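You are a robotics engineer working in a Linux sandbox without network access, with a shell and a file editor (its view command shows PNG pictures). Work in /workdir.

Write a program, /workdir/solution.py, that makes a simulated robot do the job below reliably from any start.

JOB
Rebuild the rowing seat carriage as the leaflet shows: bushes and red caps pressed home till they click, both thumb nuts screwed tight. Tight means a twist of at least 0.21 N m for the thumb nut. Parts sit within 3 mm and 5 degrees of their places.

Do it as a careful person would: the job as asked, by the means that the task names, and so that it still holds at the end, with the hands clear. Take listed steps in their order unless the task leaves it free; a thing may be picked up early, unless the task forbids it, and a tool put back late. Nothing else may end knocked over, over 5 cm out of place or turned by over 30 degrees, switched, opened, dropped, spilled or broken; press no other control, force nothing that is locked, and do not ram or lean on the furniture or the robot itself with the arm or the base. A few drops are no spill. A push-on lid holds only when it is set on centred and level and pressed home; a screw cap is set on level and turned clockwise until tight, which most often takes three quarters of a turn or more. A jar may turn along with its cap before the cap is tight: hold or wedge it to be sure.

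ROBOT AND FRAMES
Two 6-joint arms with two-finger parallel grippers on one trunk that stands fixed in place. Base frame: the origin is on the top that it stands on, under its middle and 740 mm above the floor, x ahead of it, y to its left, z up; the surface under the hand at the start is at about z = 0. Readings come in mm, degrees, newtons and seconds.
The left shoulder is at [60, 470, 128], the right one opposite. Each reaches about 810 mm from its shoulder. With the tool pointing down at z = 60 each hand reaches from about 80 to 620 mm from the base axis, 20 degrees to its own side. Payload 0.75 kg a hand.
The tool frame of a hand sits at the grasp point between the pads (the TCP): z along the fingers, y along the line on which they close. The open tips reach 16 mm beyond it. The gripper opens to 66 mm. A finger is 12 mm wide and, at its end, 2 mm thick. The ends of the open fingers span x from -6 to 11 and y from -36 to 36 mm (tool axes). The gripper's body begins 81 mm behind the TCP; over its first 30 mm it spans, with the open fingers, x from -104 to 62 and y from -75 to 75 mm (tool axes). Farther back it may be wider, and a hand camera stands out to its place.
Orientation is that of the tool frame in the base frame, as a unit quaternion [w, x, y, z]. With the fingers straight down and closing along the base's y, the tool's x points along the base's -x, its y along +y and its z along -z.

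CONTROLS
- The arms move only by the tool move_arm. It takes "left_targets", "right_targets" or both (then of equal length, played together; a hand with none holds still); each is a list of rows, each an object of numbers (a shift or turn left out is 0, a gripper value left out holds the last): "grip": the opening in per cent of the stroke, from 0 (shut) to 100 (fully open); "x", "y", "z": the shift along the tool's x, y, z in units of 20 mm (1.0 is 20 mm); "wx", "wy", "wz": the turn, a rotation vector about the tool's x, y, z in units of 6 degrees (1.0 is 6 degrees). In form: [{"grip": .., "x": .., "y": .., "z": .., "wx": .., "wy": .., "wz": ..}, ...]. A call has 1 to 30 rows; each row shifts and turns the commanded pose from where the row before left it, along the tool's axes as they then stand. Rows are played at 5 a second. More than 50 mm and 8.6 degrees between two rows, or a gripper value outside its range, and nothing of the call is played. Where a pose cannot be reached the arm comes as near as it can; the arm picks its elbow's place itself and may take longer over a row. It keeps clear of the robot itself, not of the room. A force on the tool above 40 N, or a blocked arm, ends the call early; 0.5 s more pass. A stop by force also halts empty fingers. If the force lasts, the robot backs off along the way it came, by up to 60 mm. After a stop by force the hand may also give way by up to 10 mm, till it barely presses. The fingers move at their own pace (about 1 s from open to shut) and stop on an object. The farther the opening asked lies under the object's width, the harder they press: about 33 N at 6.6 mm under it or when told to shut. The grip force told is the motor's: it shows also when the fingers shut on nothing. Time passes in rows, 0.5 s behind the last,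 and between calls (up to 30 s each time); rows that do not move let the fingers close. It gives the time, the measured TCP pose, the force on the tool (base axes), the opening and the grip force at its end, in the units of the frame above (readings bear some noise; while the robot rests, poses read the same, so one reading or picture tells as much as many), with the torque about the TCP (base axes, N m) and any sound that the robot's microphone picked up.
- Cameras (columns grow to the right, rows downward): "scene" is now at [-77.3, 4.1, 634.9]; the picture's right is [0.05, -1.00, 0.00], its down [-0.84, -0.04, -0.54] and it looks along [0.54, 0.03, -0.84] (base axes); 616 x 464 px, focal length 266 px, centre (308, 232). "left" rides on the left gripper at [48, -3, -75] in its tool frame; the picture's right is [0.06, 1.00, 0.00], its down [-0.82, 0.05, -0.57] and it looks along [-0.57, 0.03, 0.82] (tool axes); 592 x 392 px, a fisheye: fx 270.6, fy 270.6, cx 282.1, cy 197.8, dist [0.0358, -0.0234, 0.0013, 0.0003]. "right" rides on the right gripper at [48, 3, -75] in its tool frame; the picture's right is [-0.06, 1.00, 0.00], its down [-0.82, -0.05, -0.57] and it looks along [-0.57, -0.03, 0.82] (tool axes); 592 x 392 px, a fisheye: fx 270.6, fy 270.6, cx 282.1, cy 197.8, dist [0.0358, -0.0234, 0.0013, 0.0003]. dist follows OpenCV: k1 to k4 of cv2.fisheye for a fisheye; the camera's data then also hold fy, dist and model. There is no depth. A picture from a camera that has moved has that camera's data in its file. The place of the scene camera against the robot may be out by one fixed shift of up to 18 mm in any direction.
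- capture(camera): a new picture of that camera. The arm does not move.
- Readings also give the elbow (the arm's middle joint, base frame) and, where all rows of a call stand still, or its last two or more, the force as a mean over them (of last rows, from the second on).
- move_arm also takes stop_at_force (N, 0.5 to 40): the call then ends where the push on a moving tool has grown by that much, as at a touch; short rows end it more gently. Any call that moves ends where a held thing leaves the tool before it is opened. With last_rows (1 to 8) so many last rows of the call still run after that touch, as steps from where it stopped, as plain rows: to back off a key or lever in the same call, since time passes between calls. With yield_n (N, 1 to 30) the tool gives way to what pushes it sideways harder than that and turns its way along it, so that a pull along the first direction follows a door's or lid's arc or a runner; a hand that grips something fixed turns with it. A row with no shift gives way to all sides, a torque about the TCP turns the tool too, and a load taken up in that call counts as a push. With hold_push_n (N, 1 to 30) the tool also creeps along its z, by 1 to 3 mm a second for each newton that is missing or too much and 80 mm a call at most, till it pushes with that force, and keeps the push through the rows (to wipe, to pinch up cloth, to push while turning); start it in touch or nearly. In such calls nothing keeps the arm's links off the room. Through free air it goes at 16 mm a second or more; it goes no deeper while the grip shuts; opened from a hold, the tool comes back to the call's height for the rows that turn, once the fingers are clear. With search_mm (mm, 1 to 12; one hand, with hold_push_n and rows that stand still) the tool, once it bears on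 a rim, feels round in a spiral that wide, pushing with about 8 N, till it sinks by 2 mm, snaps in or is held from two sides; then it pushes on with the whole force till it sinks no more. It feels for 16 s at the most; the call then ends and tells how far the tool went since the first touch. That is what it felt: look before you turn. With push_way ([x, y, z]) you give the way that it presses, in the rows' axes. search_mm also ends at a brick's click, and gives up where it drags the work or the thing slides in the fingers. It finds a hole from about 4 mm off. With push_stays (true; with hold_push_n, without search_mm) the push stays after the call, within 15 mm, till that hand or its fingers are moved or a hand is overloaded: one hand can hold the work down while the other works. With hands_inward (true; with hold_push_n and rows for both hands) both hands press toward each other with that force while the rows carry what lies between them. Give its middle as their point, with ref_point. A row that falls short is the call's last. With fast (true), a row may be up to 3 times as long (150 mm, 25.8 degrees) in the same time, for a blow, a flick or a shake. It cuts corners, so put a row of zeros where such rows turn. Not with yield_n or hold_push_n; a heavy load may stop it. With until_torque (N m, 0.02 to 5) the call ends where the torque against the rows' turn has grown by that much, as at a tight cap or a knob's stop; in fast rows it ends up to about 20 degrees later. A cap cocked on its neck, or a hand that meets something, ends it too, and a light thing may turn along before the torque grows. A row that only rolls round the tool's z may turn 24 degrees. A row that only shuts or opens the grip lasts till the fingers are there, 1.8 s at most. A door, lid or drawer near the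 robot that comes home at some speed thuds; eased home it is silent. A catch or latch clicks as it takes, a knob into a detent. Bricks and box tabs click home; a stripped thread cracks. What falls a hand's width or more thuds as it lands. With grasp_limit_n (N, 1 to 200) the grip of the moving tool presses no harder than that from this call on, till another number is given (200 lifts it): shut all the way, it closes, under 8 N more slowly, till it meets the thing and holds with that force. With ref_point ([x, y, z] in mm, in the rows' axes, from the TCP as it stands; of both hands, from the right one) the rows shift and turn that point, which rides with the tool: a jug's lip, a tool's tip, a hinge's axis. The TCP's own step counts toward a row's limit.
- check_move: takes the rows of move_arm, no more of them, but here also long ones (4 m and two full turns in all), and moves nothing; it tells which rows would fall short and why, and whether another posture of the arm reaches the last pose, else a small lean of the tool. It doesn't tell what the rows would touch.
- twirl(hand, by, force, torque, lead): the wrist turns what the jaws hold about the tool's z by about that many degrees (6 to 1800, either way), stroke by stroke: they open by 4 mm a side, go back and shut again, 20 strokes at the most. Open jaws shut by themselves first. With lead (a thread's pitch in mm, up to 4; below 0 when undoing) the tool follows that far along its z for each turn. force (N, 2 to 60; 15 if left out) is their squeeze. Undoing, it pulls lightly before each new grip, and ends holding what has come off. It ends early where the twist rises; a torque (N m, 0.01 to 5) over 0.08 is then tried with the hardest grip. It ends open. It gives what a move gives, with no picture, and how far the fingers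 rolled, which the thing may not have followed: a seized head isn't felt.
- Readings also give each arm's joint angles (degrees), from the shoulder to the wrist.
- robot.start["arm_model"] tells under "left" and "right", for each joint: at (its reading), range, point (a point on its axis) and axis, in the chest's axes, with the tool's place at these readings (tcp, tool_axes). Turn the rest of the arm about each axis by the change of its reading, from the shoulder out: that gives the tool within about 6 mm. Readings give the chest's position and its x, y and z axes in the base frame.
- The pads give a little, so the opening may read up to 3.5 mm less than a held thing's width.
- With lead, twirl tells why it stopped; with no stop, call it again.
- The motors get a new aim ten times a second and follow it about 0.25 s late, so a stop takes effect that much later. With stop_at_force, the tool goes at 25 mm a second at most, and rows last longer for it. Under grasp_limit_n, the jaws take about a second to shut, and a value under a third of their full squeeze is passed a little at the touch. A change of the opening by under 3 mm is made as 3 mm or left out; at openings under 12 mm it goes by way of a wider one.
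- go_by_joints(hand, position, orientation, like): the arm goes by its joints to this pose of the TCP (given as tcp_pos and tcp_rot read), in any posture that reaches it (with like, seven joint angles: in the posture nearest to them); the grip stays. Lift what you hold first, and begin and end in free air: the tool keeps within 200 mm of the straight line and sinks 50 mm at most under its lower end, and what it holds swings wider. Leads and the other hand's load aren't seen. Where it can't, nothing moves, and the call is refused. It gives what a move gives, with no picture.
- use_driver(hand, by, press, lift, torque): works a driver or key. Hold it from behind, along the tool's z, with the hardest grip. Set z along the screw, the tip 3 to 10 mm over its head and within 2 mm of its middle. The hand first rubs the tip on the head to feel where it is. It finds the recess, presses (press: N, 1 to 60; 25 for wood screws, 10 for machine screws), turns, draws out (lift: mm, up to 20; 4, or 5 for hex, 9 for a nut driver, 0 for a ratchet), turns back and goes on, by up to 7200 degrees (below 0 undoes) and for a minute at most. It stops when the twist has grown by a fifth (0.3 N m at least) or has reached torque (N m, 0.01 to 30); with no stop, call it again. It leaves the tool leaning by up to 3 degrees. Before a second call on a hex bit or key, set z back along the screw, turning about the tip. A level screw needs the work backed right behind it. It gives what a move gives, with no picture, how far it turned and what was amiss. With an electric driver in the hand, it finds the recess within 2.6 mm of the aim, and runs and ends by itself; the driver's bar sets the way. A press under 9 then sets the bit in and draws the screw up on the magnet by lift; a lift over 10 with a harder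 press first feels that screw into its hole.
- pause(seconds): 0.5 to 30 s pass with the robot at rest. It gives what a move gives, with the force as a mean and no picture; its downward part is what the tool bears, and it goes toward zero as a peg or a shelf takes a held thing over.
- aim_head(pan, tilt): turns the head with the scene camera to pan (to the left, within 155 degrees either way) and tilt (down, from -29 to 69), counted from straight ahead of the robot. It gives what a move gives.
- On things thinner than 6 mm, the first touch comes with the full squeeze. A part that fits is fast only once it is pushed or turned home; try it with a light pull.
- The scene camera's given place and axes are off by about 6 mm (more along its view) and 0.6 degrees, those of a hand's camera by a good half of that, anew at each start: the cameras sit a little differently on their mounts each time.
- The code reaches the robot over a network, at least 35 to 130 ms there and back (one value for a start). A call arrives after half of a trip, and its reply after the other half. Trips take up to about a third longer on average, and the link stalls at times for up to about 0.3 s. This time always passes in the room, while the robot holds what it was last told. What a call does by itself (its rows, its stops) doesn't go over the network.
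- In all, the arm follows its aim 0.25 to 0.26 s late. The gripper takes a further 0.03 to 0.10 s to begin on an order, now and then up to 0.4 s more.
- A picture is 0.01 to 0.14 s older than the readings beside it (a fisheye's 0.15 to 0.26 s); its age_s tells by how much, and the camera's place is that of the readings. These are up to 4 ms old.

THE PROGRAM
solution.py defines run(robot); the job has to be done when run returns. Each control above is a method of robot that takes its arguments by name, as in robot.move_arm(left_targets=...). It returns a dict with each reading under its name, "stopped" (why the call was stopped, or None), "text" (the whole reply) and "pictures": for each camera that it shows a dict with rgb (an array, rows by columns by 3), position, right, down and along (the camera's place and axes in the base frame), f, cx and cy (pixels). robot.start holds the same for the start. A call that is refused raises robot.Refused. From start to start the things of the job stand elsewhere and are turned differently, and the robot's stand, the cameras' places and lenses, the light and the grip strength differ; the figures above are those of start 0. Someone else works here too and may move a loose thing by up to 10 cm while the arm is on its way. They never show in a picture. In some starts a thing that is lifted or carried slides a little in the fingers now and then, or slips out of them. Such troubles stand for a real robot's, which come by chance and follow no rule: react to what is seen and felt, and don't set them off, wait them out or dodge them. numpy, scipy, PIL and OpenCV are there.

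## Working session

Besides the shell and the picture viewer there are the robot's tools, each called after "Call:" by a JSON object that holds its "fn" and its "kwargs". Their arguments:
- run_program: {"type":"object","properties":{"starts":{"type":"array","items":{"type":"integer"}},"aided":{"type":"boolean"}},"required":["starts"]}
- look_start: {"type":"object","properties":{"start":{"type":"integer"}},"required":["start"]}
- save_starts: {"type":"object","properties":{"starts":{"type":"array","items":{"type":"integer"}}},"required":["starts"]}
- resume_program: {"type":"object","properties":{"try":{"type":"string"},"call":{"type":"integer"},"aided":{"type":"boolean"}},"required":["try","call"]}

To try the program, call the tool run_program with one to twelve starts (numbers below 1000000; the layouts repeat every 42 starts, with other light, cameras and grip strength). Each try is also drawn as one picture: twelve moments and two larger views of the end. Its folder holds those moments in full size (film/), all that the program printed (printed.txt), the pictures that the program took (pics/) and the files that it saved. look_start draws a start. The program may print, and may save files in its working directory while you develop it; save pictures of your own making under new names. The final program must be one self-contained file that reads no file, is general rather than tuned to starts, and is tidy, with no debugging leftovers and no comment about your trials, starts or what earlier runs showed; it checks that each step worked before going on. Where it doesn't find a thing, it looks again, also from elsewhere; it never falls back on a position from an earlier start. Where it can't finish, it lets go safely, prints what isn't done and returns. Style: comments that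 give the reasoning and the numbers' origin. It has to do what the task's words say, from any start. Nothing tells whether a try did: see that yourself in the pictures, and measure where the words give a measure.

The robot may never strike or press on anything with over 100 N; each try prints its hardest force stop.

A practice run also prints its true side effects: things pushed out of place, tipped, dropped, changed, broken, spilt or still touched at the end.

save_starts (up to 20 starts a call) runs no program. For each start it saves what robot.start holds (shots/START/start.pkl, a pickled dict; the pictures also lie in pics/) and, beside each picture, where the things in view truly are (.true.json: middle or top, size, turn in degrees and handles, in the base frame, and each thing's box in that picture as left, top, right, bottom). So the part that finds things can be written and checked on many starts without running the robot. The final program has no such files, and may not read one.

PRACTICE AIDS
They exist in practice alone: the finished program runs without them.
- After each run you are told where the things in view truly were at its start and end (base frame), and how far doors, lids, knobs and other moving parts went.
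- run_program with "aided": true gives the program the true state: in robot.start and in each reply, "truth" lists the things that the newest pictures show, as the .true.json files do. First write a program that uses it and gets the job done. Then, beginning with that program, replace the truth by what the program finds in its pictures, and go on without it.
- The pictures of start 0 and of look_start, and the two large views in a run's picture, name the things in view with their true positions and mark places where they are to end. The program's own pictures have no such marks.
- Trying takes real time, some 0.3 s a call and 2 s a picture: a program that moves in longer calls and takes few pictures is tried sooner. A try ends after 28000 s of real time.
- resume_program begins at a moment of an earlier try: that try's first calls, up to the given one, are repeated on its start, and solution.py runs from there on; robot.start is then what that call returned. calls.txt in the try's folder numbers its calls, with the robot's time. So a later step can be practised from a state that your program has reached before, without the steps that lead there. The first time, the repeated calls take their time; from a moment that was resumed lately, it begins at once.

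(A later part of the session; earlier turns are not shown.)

```bash
cd /workdir; cat src/70_job.py
```

```text
# ------------------------------------------------------------------ fetching parts

class Bench:
    """Both hands and what they know of the table: finds a part and gets it into the right hand."""

    def __init__(self, robot):
        self.robot, self.belief = robot, Belief()
        self.room = Room(self.belief)
        self.left, self.right = self.hands = [Hand(robot, hand, self.room) for hand in ("left", "right")]
        self.failed = []        # the tool poses from which going for the wanted part has come to nothing
        self.searches = 0       # how often the whole table has been searched for it
        # The last two come from a picture in which a fit degenerates; another look is the cure for them, too.
        self.mishaps = Trouble, robot.Refused, ValueError, cv2.error

    def scene_pose(self, stated, state):
        return nudge(stated, state[self.belief.at["scene"]])

    def scene(self):
        return View(self.robot.capture(camera="scene")["pictures"]["scene"])

    def survey(self):
        """Find the frame and the parts, and learn the errors of both arms."""
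        belief = self.belief
        for hand in self.hands:
            hand.find_fingers(self.robot.start["pictures"][hand.hand])
            hand.jump(hand.home)
        for pan, tilt in ((0, 60), (-15, 52), (15, 66)):
            self.robot.aim_head(pan=pan, tilt=tilt)
            view = self.scene()
            rough = spot_frame(view)
            if rough is not None:
                break
        else:
            raise Trouble("the frame is not in sight")
        belief.mean[belief.at["frame"]] = rough

        def place_of(state):
            return invert(self.scene_pose(view.pose, state)) @ belief.frame(state)

        start = search_edges(view, DECK_EDGES, place_of, belief.mean, belief.cov, greyness(view), (4, 3, 2))
        fit = fit_edges(view, lambda _: DECK_EDGES, place_of, belief.mean, belief.cov, (3, 2, 1.5), to_wood, start)
        say("scene frame", fit.share, fit.state[:9])  #DEV
        belief.mean, belief.cov = fit.state, fit.cov
        self.study(view)
        for hand in self.hands:
            hand.get_bearings()
            hand.rest()
        self.study(view)

    def study(self, scene):
        """List the parts and map the table anew from a picture of the scene camera."""
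        room, view = self.room, scene.without([])
        view.pose = self.scene_pose(scene.pose, self.belief.mean)
        room.clear()
        if not room.lid and not self.holder(PLATE):
            off_tray = (abs(carry(invert(self.belief.frame()), GROUND)[..., :2]) > TRAY_HALF).any(-1)
            place = spot_plate(view, off_tray & (length(GROUND - self.right.chain.shoulder) < 720))
            room.loose += [] if place is None else [Part(PLATE, place)]
        room.notice(view)
        room.carve(view)
        say("loose", *[f"{p.kind.name} {p.middle[:2].round()} {off_upright(p.axis):.0f} {p.score:.2f};" for p in room.loose if p.score > .5])  #DEV

    def overview(self):
        for hand in self.hands:
            hand.rest()
        self.study(self.scene())

    def holder(self, kind):
        return next((hand for hand in self.hands if hand.load is not None and hand.load.kind is kind), None)

    def use(self, hand):
        """Only one arm is over the table at a time."""
        (self.left if hand is self.right else self.right).rest()
        return hand

    def take_note(self, view):
        self.room.notice(view, 320)
        self.room.carve(view, 450)
        say("   sees", *[f"{p.kind.name} {p.middle} {off_upright(p.axis):.0f} {p.score:.2f};" for p in self.room.loose if p.close or p.kind in self.room.upset])  #DEV

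    def look_round(self, point, aside=0.0):
        """Look down on a place with the nearer hand, or with the right one wherever that reaches."""
        hand = self.right if length(point[:2] - self.right.chain.shoulder[:2]) < 600 else self.left
        view = self.use(hand).look_down(point * [1, 1, 0], 175, aside)
        # What seemed to be clutter from afar may turn out to be open table with the part on it.
        self.room.carve(view, 450)
        self.take_note(view)

    def search(self, kind):
        """Ever wider looks for a part that is missing; yields after each."""
        self.overview()
        yield True
        self.room.upset.add(kind)
        self.overview()
        yield True
        middle = self.belief.frame()[:3, 3]
        spots = [spot for spot in GROUND[15::35, 20::35].reshape(-1, 3) if self.room.on_table(spot)]
        spots.sort(key=lambda spot: length(spot - middle))
        for point, aside in [(middle, 70), (middle, -70), *zip(spots, repeat(0))]:
            self.look_round(point, aside)
            yield True
        self.failed, self.searches = [], self.searches + 1

    def failures(self, part):
        return [tool for tool in self.failed if length(part.middle - tool[:3, 3]) < 12 + part.kind.radius]

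    def candidate(self, kind):
        """The part of this kind that is easiest to take, the hand for it, and the grasp's yaw and tilt; or None."""
        best = 90, None
        for hand, part in product((self.right, self.left), (part for part in self.room.loose if part.kind is kind)):
            cell, failed = cells_of(part.middle), self.failures(part)
            if (part.sure or self.room.top[cell]) and not (part.close and self.room.clutter[cell]):
                # The left hand has to pass the part on, a poor match may be no part at all,
                # and one that has fallen on the frame is in the way.
                doubt = 18 * len(failed) if part.sure else 40 * len(failed) + 90 * ramp(part.score, 0.7, 0.25)
                in_the_way = part.middle[2] > DECK and part.sure
                extra = 3 * (hand is self.left) + doubt - 8 * part.close - 25 * in_the_way
                cost, *grasp = hand.best_grasp(part, best[0] - extra, failed)
                if grasp[0] is not None:
                    best = cost + extra, (part, hand, *grasp)
        if best[1]: say("candidate", kind.name, best[0], best[1][1].hand, best[1][0].middle, best[1][0].axis, best[1][0].score, *best[1][2:])  #DEV
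        return best[1]

    def measure(self, view, part):
        """Refine the pose of a part that lies loose. Gives the share of its edges that fit."""
        kind, upset = part.kind, part.kind in self.room.upset
        view = view.without(self.room.silhouettes(view, self.room.on_frame()))

        def fitted(place):
            start = Part(kind, place)
            spread = [4, 4, 2, 6, 6, 12] if start.lies else [4, 4, 2, 0.3, 0.3, 10 if kind.flutes else 0]
            place, share = fit_part(view, view.pose, start, spread)
            # An outline may fit in a wrong attitude, but the colours do not. Highlights miscolour up to a tenth.
            if upset and kind.hub:
                share -= 2 * max(miscoloured(view, view.pose, kind, place) - 0.1, 0)
            return share * (0.5 if upset and wrong_end(view, view.pose, kind, place) else 1), place

        # A part that may have fallen is tried the other way round, and then in every attitude.
        others = [[part.end_for_end()] * (not (kind.reversible or part.ends_known)),
                  [part.resting(axes, view.pose[:3, 3]) for axes in kind.attitudes(30)]]
        share, place = fitted(part.place)
        for starts, enough, better in zip(others * upset, (1, 0.72), (0.04, 0.12)):
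            if starts and share < enough:
                other = max(map(fitted, starts), key=lambda fit: fit[0])
                say("   other", share, other[0], other[1][:3, 2])  #DEV
                share, place = other if other[0] > share + better else (share, place)
        say("   near", share, step_to(place, part.place))  #DEV
        if share > 0.45:
            part.place, part.ends_known = place, share > 0.62
        return share

    def go_for(self, part, hand, yaw, tilt):
        """One step toward a round part: a look from near, or a look from nearer still and the grasp.

        False if the step has shown nothing that is worth going on with.
        """
        kind = part.kind
        self.use(hand)
        if not part.close:
            self.take_note(hand.look_from(hand.above(part, hand.grasp(part, yaw, min(tilt, 24)), 85 - kind.height)))
            return any(other.close and other.kind is kind and length(other.middle - part.middle) < 30 + 30 * part.lies
                       for other in self.room.loose)
        share = self.measure(hand.look_from(hand.above(part, hand.grasp(part, yaw, tilt), 22), kind.opening), part)
        # A part that may lie any way is matched more easily by chance. In poor light the edges may
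        # never be clear; the part's colour has then placed it well enough.
        if share < (0.6 if part.lies else 0.45) and not (len(self.failures(part)) > 1 and part.score > 0.75):
            part.close = False
            return False
        _, *grasp = hand.best_grasp(part)
        if grasp[0] is None:
            return False
        tool, axis = hand.grasp(part, *grasp), part.axis
        # The arm's errors change with its posture, so a grasp from elsewhere needs a look of its own.
        if length(step_to(tool, hand.tool())[3:]) > 50:
            self.measure(hand.look_from(hand.above(part, tool, 22), kind.opening), part)
            if part.axis @ axis < 0.9:
                return False
            tool = hand.grasp(part, grasp[0] + part.lies * wrap(heading(part.axis) - heading(axis)), grasp[1])
        hand.take(part, tool)
        self.room.loose.remove(part)
        hand.withdraw(25)
        return True

    def pick(self, kind):
        """Take a round part of this kind with either hand."""
        search = self.search(kind)
        for _ in range(80):
            choice, worthwhile = self.candidate(kind), False
            if choice is None:
                if next(search, False):
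                    continue
                break
            part, _, *grasp = choice
            try:
                worthwhile = self.go_for(*choice)
            finally:
                if not worthwhile:
                    self.failed.append(pose(part.middle, leaning(*grasp)))
                    if len(self.failures(part)) > 1:
                        self.room.upset.add(kind)
            if self.holder(kind):
                return
        raise Trouble(f"no {kind.name} is found within reach")

    def pick_plate(self):
        """Find out which side the plate's flange is on and how it leans, and take it by the flange."""
        hand = self.use(self.right)
        for aside in (0, 60, -60, 120):
            part = next((part for part in self.room.loose if part.kind is PLATE), None)
            if part is not None:
                view = hand.look_down(part.middle, 190, aside)
                part.place, share = max((fit_part(view, view.pose, Part(PLATE, part.place @ pose(axes=turn(Z * yaw))),
                                                  [8, 8, 8, 6, 6, 4], reaches=(12, 8, 5, 3, 2)) for yaw in (0, 180)),
                                        key=lambda fit: fit[1])
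                say("   plate", share, part.middle, part.axis * 57.3, heading(part.place[:3, 0]))  #DEV
                if share > 0.72:
                    break
            self.overview()
        else:
            raise Trouble("the side plate is not found")
        part.close = True
        self.take_note(view)
        _, *grasp = hand.best_grasp(part)
        say("candidate plate", _, *grasp)  #DEV
        if grasp[0] is None:
            raise Trouble("the side plate is out of reach")
        view = hand.look_from(hand.above(part, hand.grasp(part, *grasp), 25), PLATE.opening)
        place, share = fit_part(view, view.pose, part, [3, 3, 3, 2, 2, 1])
        say("   near", share, step_to(place, part.place))  #DEV
        if share < 0.6:
            raise Trouble("the side plate is no longer where it was")
        part.place = place
        hand.take(part, hand.grasp(part, *grasp))
        self.room.loose.remove(part)
        # A corner that lies against one of the robot's feet would catch on it, so the plate is drawn away as it rises.
        away = sum((part.middle - place[:3, 3]) * [1, 1, 0]
                   * (shape.distance(carry(invert(place) @ part.place, PLATE.hull)).min() < 15)
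                   for place, shape in Room.BODY)
        hand.withdraw(50, Z + 0.6 * unit(away))
        say("   lifted", away, hand.width, hand.reading["right_force"])  #DEV
        # Flat between the pads, the flange reads 0.2 to 0.5 mm thinner than it is.
        if hand.width > PLATE.thickness + 0.2:
            raise Trouble("the side plate has twisted in the fingers")

    def hand_over(self, hand):
        """Put the held part down where the right hand can best take it."""
        spots = GROUND[::5, ::5].reshape(-1, 3)
        spots = spots[(length(spots - self.right.chain.shoulder) < 570) & (length(spots - hand.chain.shoulder) < 700)]
        spots = spots[self.room.on_table(spots)]
        # A gripper that is tilted far needs more room.
        askew = abs(hand.skew(hand.load.kind, hand.load.axis)) > 20
        room = self.room.clearance(spots[:, None] + (60 if askew else 15) * spokes(8) + 5 * Z).min(1)
        way = length(spots - hand.tool()[:3, 3]) + length(spots - self.belief.frame()[:3, 3])
        points, best, wanted = gripper_points(round(hand.width + 11)), (80, None), 1.2
        for index in np.argsort(way + 20 * (40 - room))[:60]:
            tools = {yaw: hand.setting_down(spots[index], yaw) for yaw in range(0, 360, 30)}
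            cramped = (40 - room[index]) / 8
            for cost, yaw in sorted((hand.awkwardness(tool, points) + cramped, yaw) for yaw, tool in tools.items()):
                part = hand.as_left(tools[yaw])
                more, *grasp = self.right.best_grasp(part, best[0] - cost)
                if grasp[0] is not None:
                    best, wanted = (cost + more, (spots[index], yaw)), 7 if part.lies else 1.2
                if not part.lies:
                    break
            if best[0] < wanted:
                break
        if best[1] is None:
            raise Trouble("no free place to put a part down")
        say("hand over", *best)  #DEV
        hand.put_down(*best[1])

    def fetch(self, kind):
        """Get a part of this kind into the right hand, held from straight above."""
        for _ in range(8):
            if not self.holder(kind):
                self.pick_plate() if kind is PLATE else self.pick(kind)
            hand = self.use(self.holder(kind))
            hand.look()
            if kind is PLATE or (hand is self.right and off_upright(-hand.load.axis) < 8):
                return
            self.hand_over(hand)
        raise Trouble(f"could not get a good hold of a {kind.name}")


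# ------------------------------------------------------------------ the job

# seat is the height of a part's underside when it is home; until it is pressed or screwed it stands higher by 'proud'.
< truncated lines 290-359 >
...stop by force makes the hand rise, and a part that binds on an axle would then lift the frame
        # out of its tray. So such a part is only led past the shoulder, and then sinks under a steady push.
        led_to = max(end, step.pin.smooth + 8) if step.pin in AXLES else end
        for attempt in range(2 if plate else 4):
            if attempt:
                hand.feel_for_pin()
            aim = np.clip(hand.carried.place[2, 3] - 3, end, led_to)
            if hand.reach(self.holding_at(step, aim, yaw), 4, force=10 if plate else 14) < 4 and aim > end + 4:
                hand.sink(5)
            if plate or hand.carried.place[2, 3] > low:
                # What rests on a pin's end or shoulder twists in the pads, which only the camera can tell.
                hand.look()
            if carry(hand.carried.place, bores)[:, 2].max() < low:
                return
        raise Trouble(f"the {step.kind.name} does not go over its pin")

    def push_on(self, step, yaw):
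        """Set the held cap on its pin lightly, as a hard push on its rim would tip it in the fingers, and push it on.

        These pushes stay under the robot's limit, at which it might back off and take the cap along.
        """
        hand = self.right

        def on_rim():
            return not hand.clicked and hand.carried.place[2, 3] > step.pin.top - 2

        hand.slide(self.holding_at(step, step.seat + step.proud - 3, yaw), pace=3)
        hand.check_load()
        say("   cap at", carry(invert(self.belief.frame()), hand.carried.place[:3, 3]) - [step.pin.x, step.pin.y, 0])  #DEV
        for force in (10, 26, 29):
            if on_rim():
                hand.feel_for_pin()
            if not hand.clicked:
                hand.bear_down(shifted(hand.tool(), (step.seat - hand.carried.place[2, 3]) * Z), force)
        if on_rim():
            raise Trouble("the push cap does not go over its pin")

    def start_thread(self, step, yaw):
        """Set the held nut on its axle, lean on it lightly, and turn it about its own axis to take the thread."""
        hand = self.right
        # The soft arm presses with 1.5 N for each mm that its aim lies too deep; a stop by force would undo that push.
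        hand.slide(self.holding_at(step, step.pin.top - 6, yaw), pace=3)
        touch, start, path = hand.carried.place[2, 3], hand.angles, []
        say("   set on", touch, hand.reading["right_force"], hand.reading["stopped"], carry(invert(self.belief.frame()), hand.carried.place[:3, 3]))  #DEV
        # The wrist alone turns it: a large joint that reversed would lift it off.
        for turned in np.linspace(0, min(200, 150 - start[5]), 26):
            angles = hand.spared(hand.solve(self.holding_at(step, touch, yaw - turned)), start, np.array([6, 6]))
            path.append(np.r_[start[:3], angles[3:]])
        hand.follow(path, until_torque=self.TWIST)
        hand.bias[:] = 0
        self.turned += hand.angles[5] - start[5]
        say("   thread", touch, self.turned, hand.reading["stopped"], carry(invert(self.belief.frame()), hand.carried.place[:3, 3]))  #DEV
        # A nut that has taken its thread stands on the axle's middle. Any other would fall when it is let go.
        view, lid = hand.look(), self.room.lid.place
        plate, share = fit_part(view, view.pose, Part(PLATE, self.belief.frame() @ lid), [3, 3, 3, 0.7, 0.7, 0.7])
        x, y, _ = carry(lid @ invert(plate), hand.carried.place[:3, 3])
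        say("   on axle", share, np.array([x - step.pin.x, y - step.pin.y, _]))  #DEV
        aside = np.hypot(x - step.pin.x, y - step.pin.y) > (4.3 if share > 0.55 else 5.5)
        if self.turned < 250 and (aside or hand.carried.place[2, 3] > touch + 2.5):
            # It is turned back in case it has caught after all, but with no push: that would walk it round the axle.
            hand.withdraw(2.5)
            hand.roll(-self.turned - 5, 12)
            self.turned = 0.0
            raise Trouble("the thumb nut has not taken its thread")

    def tighten(self):
        """Turn on in small steps, as the wrist adds up to 0.3 N m a degree. True once the twist reads enough twice."""
        hand, firm = self.right, 0
        for _ in range(32):
            if firm < 2 and hand.angles[5] < 168:
                hand.roll(0 if firm else 0.8)
                firm = firm + 1 if hand.twist > self.TWIST else 0
                say("   tighten", hand.angles[5], hand.twist)  #DEV
        return firm == 2

    def screw(self, step):
        """Screw down the nut that is between the fingers, stroke by stroke. True once it is tight."""
        hand = self.right
        for _ in range(9):
            # Going back by whole flutes, the pads meet the knob as they left it.
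            hand.grip(NUT.opening - 2)
            hand.roll(-45 * ((hand.angles[5] + 168) // 45))
            facing = heading(-hand.tool()[:3, 0])
            hand.settle(pose(self.on_pin(step, step.seat + 14 + TIP)[:3, 3], leaning(facing)), 1)
            hand.grip(0)
            if not hand.holds(NUT):
                break
            # A stop takes 0.3 s, so the stroke that may reach the seat is a slow one.
            before = hand.angles[5]
            free = hand.roll(150 - before, 24 if self.turned < self.THREAD - 450 else 9, until_torque=0.2)
            tight = not free and self.tighten()
            self.turned += hand.angles[5] - before
            say("   stroke", self.turned, free, tight, hand.width, 100 * hand.reading["right_torque"][2], *[l for l in hand.reading["text"].splitlines() if "heard" in l])  #DEV
            if tight:
                # One that stops well before the end of its thread has met something other than its seat.
                return self.turned > self.THREAD - 500
        return False

    def put_on(self, step, yaw):
        """Bring the held part down on its pin, let it go, and note whether it was felt or heard to be home."""
        hand, kind = self.right, step.kind
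        {NUT: self.start_thread, CAP: self.push_on}.get(kind, self.lower)(step, yaw)
        height, hand.load = hand.carried.place[2, 3], None
        self.home = hand.clicked if step.proud else height < step.seat + 5
        self.mount(step)
        if kind is NUT:
            self.home = self.screw(step)
        hand.grip(kind.opening - 1)
        clear = max(step.pin.top, max(height, step.seat) + kind.height) + (48 if kind is PLATE else 22)
        hand.withdraw(clear - carry(hand.tool(), TIP * Z)[2])

    def mount(self, step):
        self.mounted = Part(step.kind, pose([step.pin.x, step.pin.y, step.seat]))
        self.room.fitted.append(self.mounted)

    def unmount(self):
        self.room.fitted.remove(self.mounted)
        self.mounted = None

    def press(self, step, tried):
        """Press a bush or a cap home with the fingertips, from a side not yet tried. True if it clicked."""
        hand, top = self.right, step.seat + step.kind.height
        # On a bush the tips stand on the flange, either side of the axle's end.
        opening = 17 if step.kind is BUSH else 6
        yaw = self.best_yaw(step, lambda yaw: self.tips_at(step, top, yaw), opening, tried)
        hand.travel(hand.nearest(self.tips_at(step, top + step.proud + 22, yaw)), opening)
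        tried.append(heading(-hand.tool()[:3, 0]))
        hand.settle(hand.raised(self.tips_at(step, top + step.proud, yaw), 7))
        hand.clicked = False
        for force in self.PUSHES:
            if not hand.clicked:
                hand.bear_down(self.tips_at(step, top, yaw), force)
        hand.withdraw(top + step.proud + 25 - carry(hand.tool(), TIP * Z)[2])
        return hand.clicked

    def see_on_pin(self, view, step, heights, spread):
        """The best fit, as (share, Part), of a part that stands on its pin at about one of these heights."""
        fits = [(0, None)]
        for height in heights:
            place, share = fit_part(view, view.pose, Part(step.kind, self.on_pin(step, height)), spread)
            say("   check", share, step_to(place, self.on_pin(step, step.seat)))  #DEV
            if length(place[:2, 3] - self.on_pin(step, 0)[:2, 3]) < 5:
                fits.append((share, Part(step.kind, place)))
        return max(fits, key=lambda fit: fit[0])

    def inspect(self, step):
        """The part that is seen on a pin, or None. Looks from a second and third side if need be."""
        hand, kind, tried, views = self.right, step.kind, [], []
        spread = np.array([1.5, 1.5, 4, 2, 2, 1] if kind is PLATE else [1, 1, 4, 0.3, 0.3, 10 if kind.flutes else 0])
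        for look in range(3):
            if look or length(hand.tool()[:2, 3] - self.on_pin(step, 0)[:2, 3]) > 70:
                yaw = self.best_yaw(step, lambda yaw: self.tips_at(step, 125, yaw), STROKE, tried)
                height = 200 if kind is PLATE else step.pin.top + kind.height / 2 + 37
                views.append(hand.look_from(self.tips_at(step, height, yaw)))
            else:
                if hand.width < kind.opening - 3:
                    hand.grip(STROKE)
                views.append(hand.look())
            tried.append(heading(-hand.tool()[:3, 0]))
            share, part = self.see_on_pin(views[-1], step, (step.seat, step.seat + (step.proud or 10)), spread)
            if share > 0.5:
                return part
        # It may have cocked and stuck farther up. So loose a fit has to hold in two views.
        heights = np.arange(step.pin.top - 4, step.seat, -13)
        fits = sorted((self.see_on_pin(view, step, heights, spread + [1.5, 1.5, 3, 9, 9, 0]) for view in views),
                      key=lambda fit: -fit[0])
        (best, part), (second, other) = fits[:2]
        return part if best > 0.6 and second > 0.45 and length(part.middle - other.middle) < 8 else None

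    def secure(self, step):
        """See that the part on a pin is down on its seat and, where it has to be, pressed or screwed fast."""
        kind, pressed = step.kind, []
        if kind is BUSH and not self.home:
            self.home = self.press(step, pressed)
        for again in range(5):
            part = self.inspect(step)
            if part is None and self.home:
                return
            if part is None:
                self.unmount()
                self.room.upset.add(kind)
                self.lost_at = self.on_pin(step, 0)[:3, 3]
                raise Trouble(f"the {kind.name} is not on its pin")
            # The eye judges a height to about 3 mm, so it overrules the hand only where it clearly differs.
            # A loose part that stays somewhat high when lowered again is down, too: the frame then lies uneven.
            high = carry(part.place, kind.hull)[:, 2].max() - step.seat - kind.height
            if (self.home and high < 7) or (not step.proud and high < (9 if again else 4)):
                return
            if kind not in (BUSH, CAP):
                self.regrip(step, part)
            elif high < 3 and len(pressed) > 3:
                # What is low and has stayed silent under the hardest pushes from four sides has clicked unheard.
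                return
            else:
                self.home = self.press(step, pressed)
        raise Trouble(f"the {kind.name} does not go home")

    def regrip(self, step, part):
        """Take a part again that has stuck on its pin or is not yet tight, and go on with it."""
        hand = self.right
        yaw = (hand.best_grasp(part)[1] if step.kind is PLATE else
               self.best_yaw(step, lambda yaw: hand.grasp(part, yaw, 0), step.kind.opening))
        tool, gap = hand.grasp(part, yaw, 0), max(25, step.pin.top + 20 - part.middle[2])
        hand.travel(hand.nearest(hand.above(part, tool, gap)), step.kind.opening)
        hand.take(part, tool)
        self.unmount()
        self.put_on(step, heading((invert(self.belief.frame()) @ part.place)[:3, 0]) * (step.kind is not PLATE))

    def recover(self, step):
        """Get the hands clear after a mishap, and find out where things now are."""
        fell = None
        for hand in self.hands:
            if hand.load is not None and not hand.holds(hand.load.kind):
                fell, hand.load = hand.carried, None
                self.room.upset.add(fell.kind)
                self.lost_at = fell.middle
            hand.get_clear()
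        if fell and self.mounted is None and length(fell.middle[:2] - self.on_pin(step, 0)[:2, 3]) < 80:
            self.use(self.right)
            if self.inspect(step):
                self.mount(step)
        if self.mounted is not None:
            return
        if self.holder(PLATE):
            # A plate that does not hang as it should, or has failed three times, is taken anew.
            if self.right.load.close and len(self.tried) % 3:
                return
            self.right.put_back()
        elif self.right.load is not None and self.tried:
            # If it fails from two sides, the fault is more likely in the hold than in the aim.
            if len(self.tried) % 2 == 0:
                self.hand_over(self.right)
            self.right.get_bearings()
            return
        self.overview()
        if self.lost_at is not None:
            point, self.lost_at = self.lost_at, None
            self.look_round(point)

    def do(self, step):
        self.mounted, self.home, self.tried, self.turned = None, False, [], 0.0
        self.failed, self.searches, self.lost_at, trouble = [], 0, None, None
        for _ in range(10):
            try:
                if trouble:
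                    self.recover(step)
                if self.mounted is None:
                    self.fetch(step.kind)
                    self.turned = 0.0
                    self.put_on(step, self.aim(step))
                self.secure(step)
                return
            except self.mishaps as error:
                trouble = error
                say("TROUBLE", error, "" if isinstance(error, Trouble) else __import__("traceback").format_exc())  #DEV
            if self.searches > 1:
                break
        raise Trouble(trouble)

    def finish(self):
        """Put back what is still held, and take both hands away."""
        for hand in self.hands:
            with suppress(*self.mishaps):
                if hand.load is not None:
                    self.use(hand).put_back()
        for hand in self.hands:
            with suppress(*self.mishaps):
                if self.room.field is not None:
                    hand.rest()


def run(robot):
    robot = logged(robot)  #DEV
    job, done = Job(robot), 0
    try:
        job.survey()
        for step in STEPS:
            say("STEP", done, step.kind.name); checkpoint(job, done)  #DEV
            job.do(step)
            done += 1
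            if step.kind is PLATE:
                # What lay under the plate is now in sight.
                job.overview()
    except job.mishaps as trouble:
        print(f"Stopped: {trouble}. Not done: {', '.join(step.kind.name for step in STEPS[done:])}.")
    job.finish()
```

```bash
cd /workdir; python3 build.py dev && python3 -m py_compile solution.py && sed -n 286,362p src/70_job.py; cat src/10_base.py | head -40
```

```text
# ------------------------------------------------------------------ the job

# seat is the height of a part's underside when it is home; until it is pressed or screwed it stands higher by 'proud'.
Step = namedtuple("Step", "kind pin seat proud")
STEPS = [Step(kind, pin, seat, proud) for kind, pins, seat, proud in (
    (RING, AXLES, DECK, 0), (SEAT_ROLLER, AXLES, 36, 0), (BUSH, AXLES, 74, 10),
    (GUIDE_ROLLER, THIN_PINS, DECK, 0), (SLEEVE, THIN_PINS, 50, 0), (PLATE, [ALL_PINS], 90.5, 0),
    (NUT, AXLES, 94.5, 6.5), (CAP, THIN_PINS, 94.5, 6)) for pin in pins]


class Job(Bench):
    """The leaflet's steps, each done with the right hand, which alone reaches all four pins."""

    PUSHES = 29.0, 35.0, 50.0   # caps click at 10 to 26 N, bushes at up to 32; the robot's limit cuts the last short
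    TWIST = 0.38        # 0.21 N m are asked for; the wrist's friction adds 0.06 to the reading, and its noise 0.04
    THREAD = 1700.0     # the degrees from the start of a nut's thread to its seat

    def on_pin(self, step, height, yaw=0.0):
        return self.belief.frame() @ pose([step.pin.x, step.pin.y, height], turn(Z * yaw))

    def holding_at(self, step, height, yaw):
        """The tool pose in which the held part is on its pin at this height."""
        return self.on_pin(step, height, yaw) @ invert(self.right.load.place)

    def tips_at(self, step, height, yaw):
        """The tool pose in which the fingertips straddle a pin at this height."""
        return self.on_pin(step, height, yaw) @ pose([PAD_X, 0, TIP], leaning(0))

    def best_yaw(self, step, tool_at, opening, tried=()):
        """The turn about a pin at which the gripper has room and its camera sees the frame.

        tool_at(yaw) is the lowest pose; tried lists the headings from which it has not worked.
        """
        hand, points = self.right, gripper_points(round(opening))
        inward = heading(self.belief.frame()[:3, 3] - self.on_pin(step, 0)[:3, 3])

        def cost(yaw):
            tool = tool_at(yaw)
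            facing = heading(-tool[:3, 0])
            again = sum(abs(wrap(facing - other)) < 40 for other in tried)
            # A nut needs enough roll ahead of it to take its thread before it is first let go.
            wound = max(hand.chain.angles(tool)[5] + 30, 0) / 50 if step.kind is NUT and hand.load else 0
            return (hand.awkwardness(tool, points, step.pin, (0, 25, step.pin.top - step.seat + 20))
                    + abs(wrap(facing - inward)) / 150 + 2 * again + wound)

        return min(range(0, 360, 15), key=cost)

    def aim(self, step):
        """Bring the held part to just above its pin. Gives its turn about the pin."""
        hand, top = self.right, step.pin.top
        if step.kind is PLATE:
            # The plate hides what is under it, so the look is taken with it held off to one side.
            yaw, aside = 0, -80 * self.belief.frame()[:3, 0]
        else:
            yaw = self.best_yaw(step, lambda yaw: self.holding_at(step, step.seat, yaw), hand.width + 11, self.tried)
            aside = 0
        hand.travel(hand.nearest(shifted(self.holding_at(step, top + 22, yaw), aside)))
        self.tried.append(heading(-hand.tool()[:3, 0]))
        self.belief.loosen("frame", [0.5, 0.5, 0.3])
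        if not hand.see_frame(hand.look()):
            raise Trouble("the frame is not seen where it was")
        if step.kind is PLATE:
            hand.settle(self.holding_at(step, top + 18, yaw), 3)
            hand.look()
        hand.settle(hand.raised(self.holding_at(step, top, yaw), 7))
        return yaw

    def lower(self, step, yaw):
        """Lower the held part over its pin as far as it slides."""
        hand, plate = self.right, step.kind is PLATE
        bores = [[pin.x, pin.y, 0] for pin in AXLES + THIN_PINS] if plate else [[0, 0, 0]]
        end, low = step.seat + step.proud - 2, max(step.pin.smooth, step.seat + step.proud + 3)
        # A stop by force makes the hand rise, and a part that binds on an axle would then lift the frame
        # out of its tray. So such a part is only led past the shoulder, and then sinks under a steady push.
        led_to = max(end, step.pin.smooth + 8) if step.pin in AXLES else end
        for attempt in range(2 if plate else 4):
"""Rebuild the rowing seat carriage as its leaflet shows."""
import re
from collections import namedtuple
from contextlib import suppress
from copy import copy
from functools import cache, cached_property
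from itertools import combinations, product, repeat

import cv2
import numpy as np
from scipy.spatial.transform import Rotation

X, Y, Z = np.eye(3)


# ------------------------------------------------------------------ geometry
# Lengths are in mm and angles in degrees. A pose is a 4 x 4 matrix; a step is
# six numbers, a shift and a rotation vector, both in the parent's axes.

def turn(vector):
    return cv2.Rodrigues(np.radians(vector, dtype=float))[0]


def turn_of(axes):
    return np.degrees(cv2.Rodrigues(np.ascontiguousarray(axes))[0].ravel())


def pose(position=(0, 0, 0), axes=np.eye(3)):
    result = np.eye(4)
    result[:3, :3], result[:3, 3] = axes, position
    return result


def invert(place):
    return pose(-place[:3, 3] @ place[:3, :3], place[:3, :3].T)


def carry(place, points):
    return np.asarray(points, float) @ place[:3, :3].T + place[:3, 3]
```

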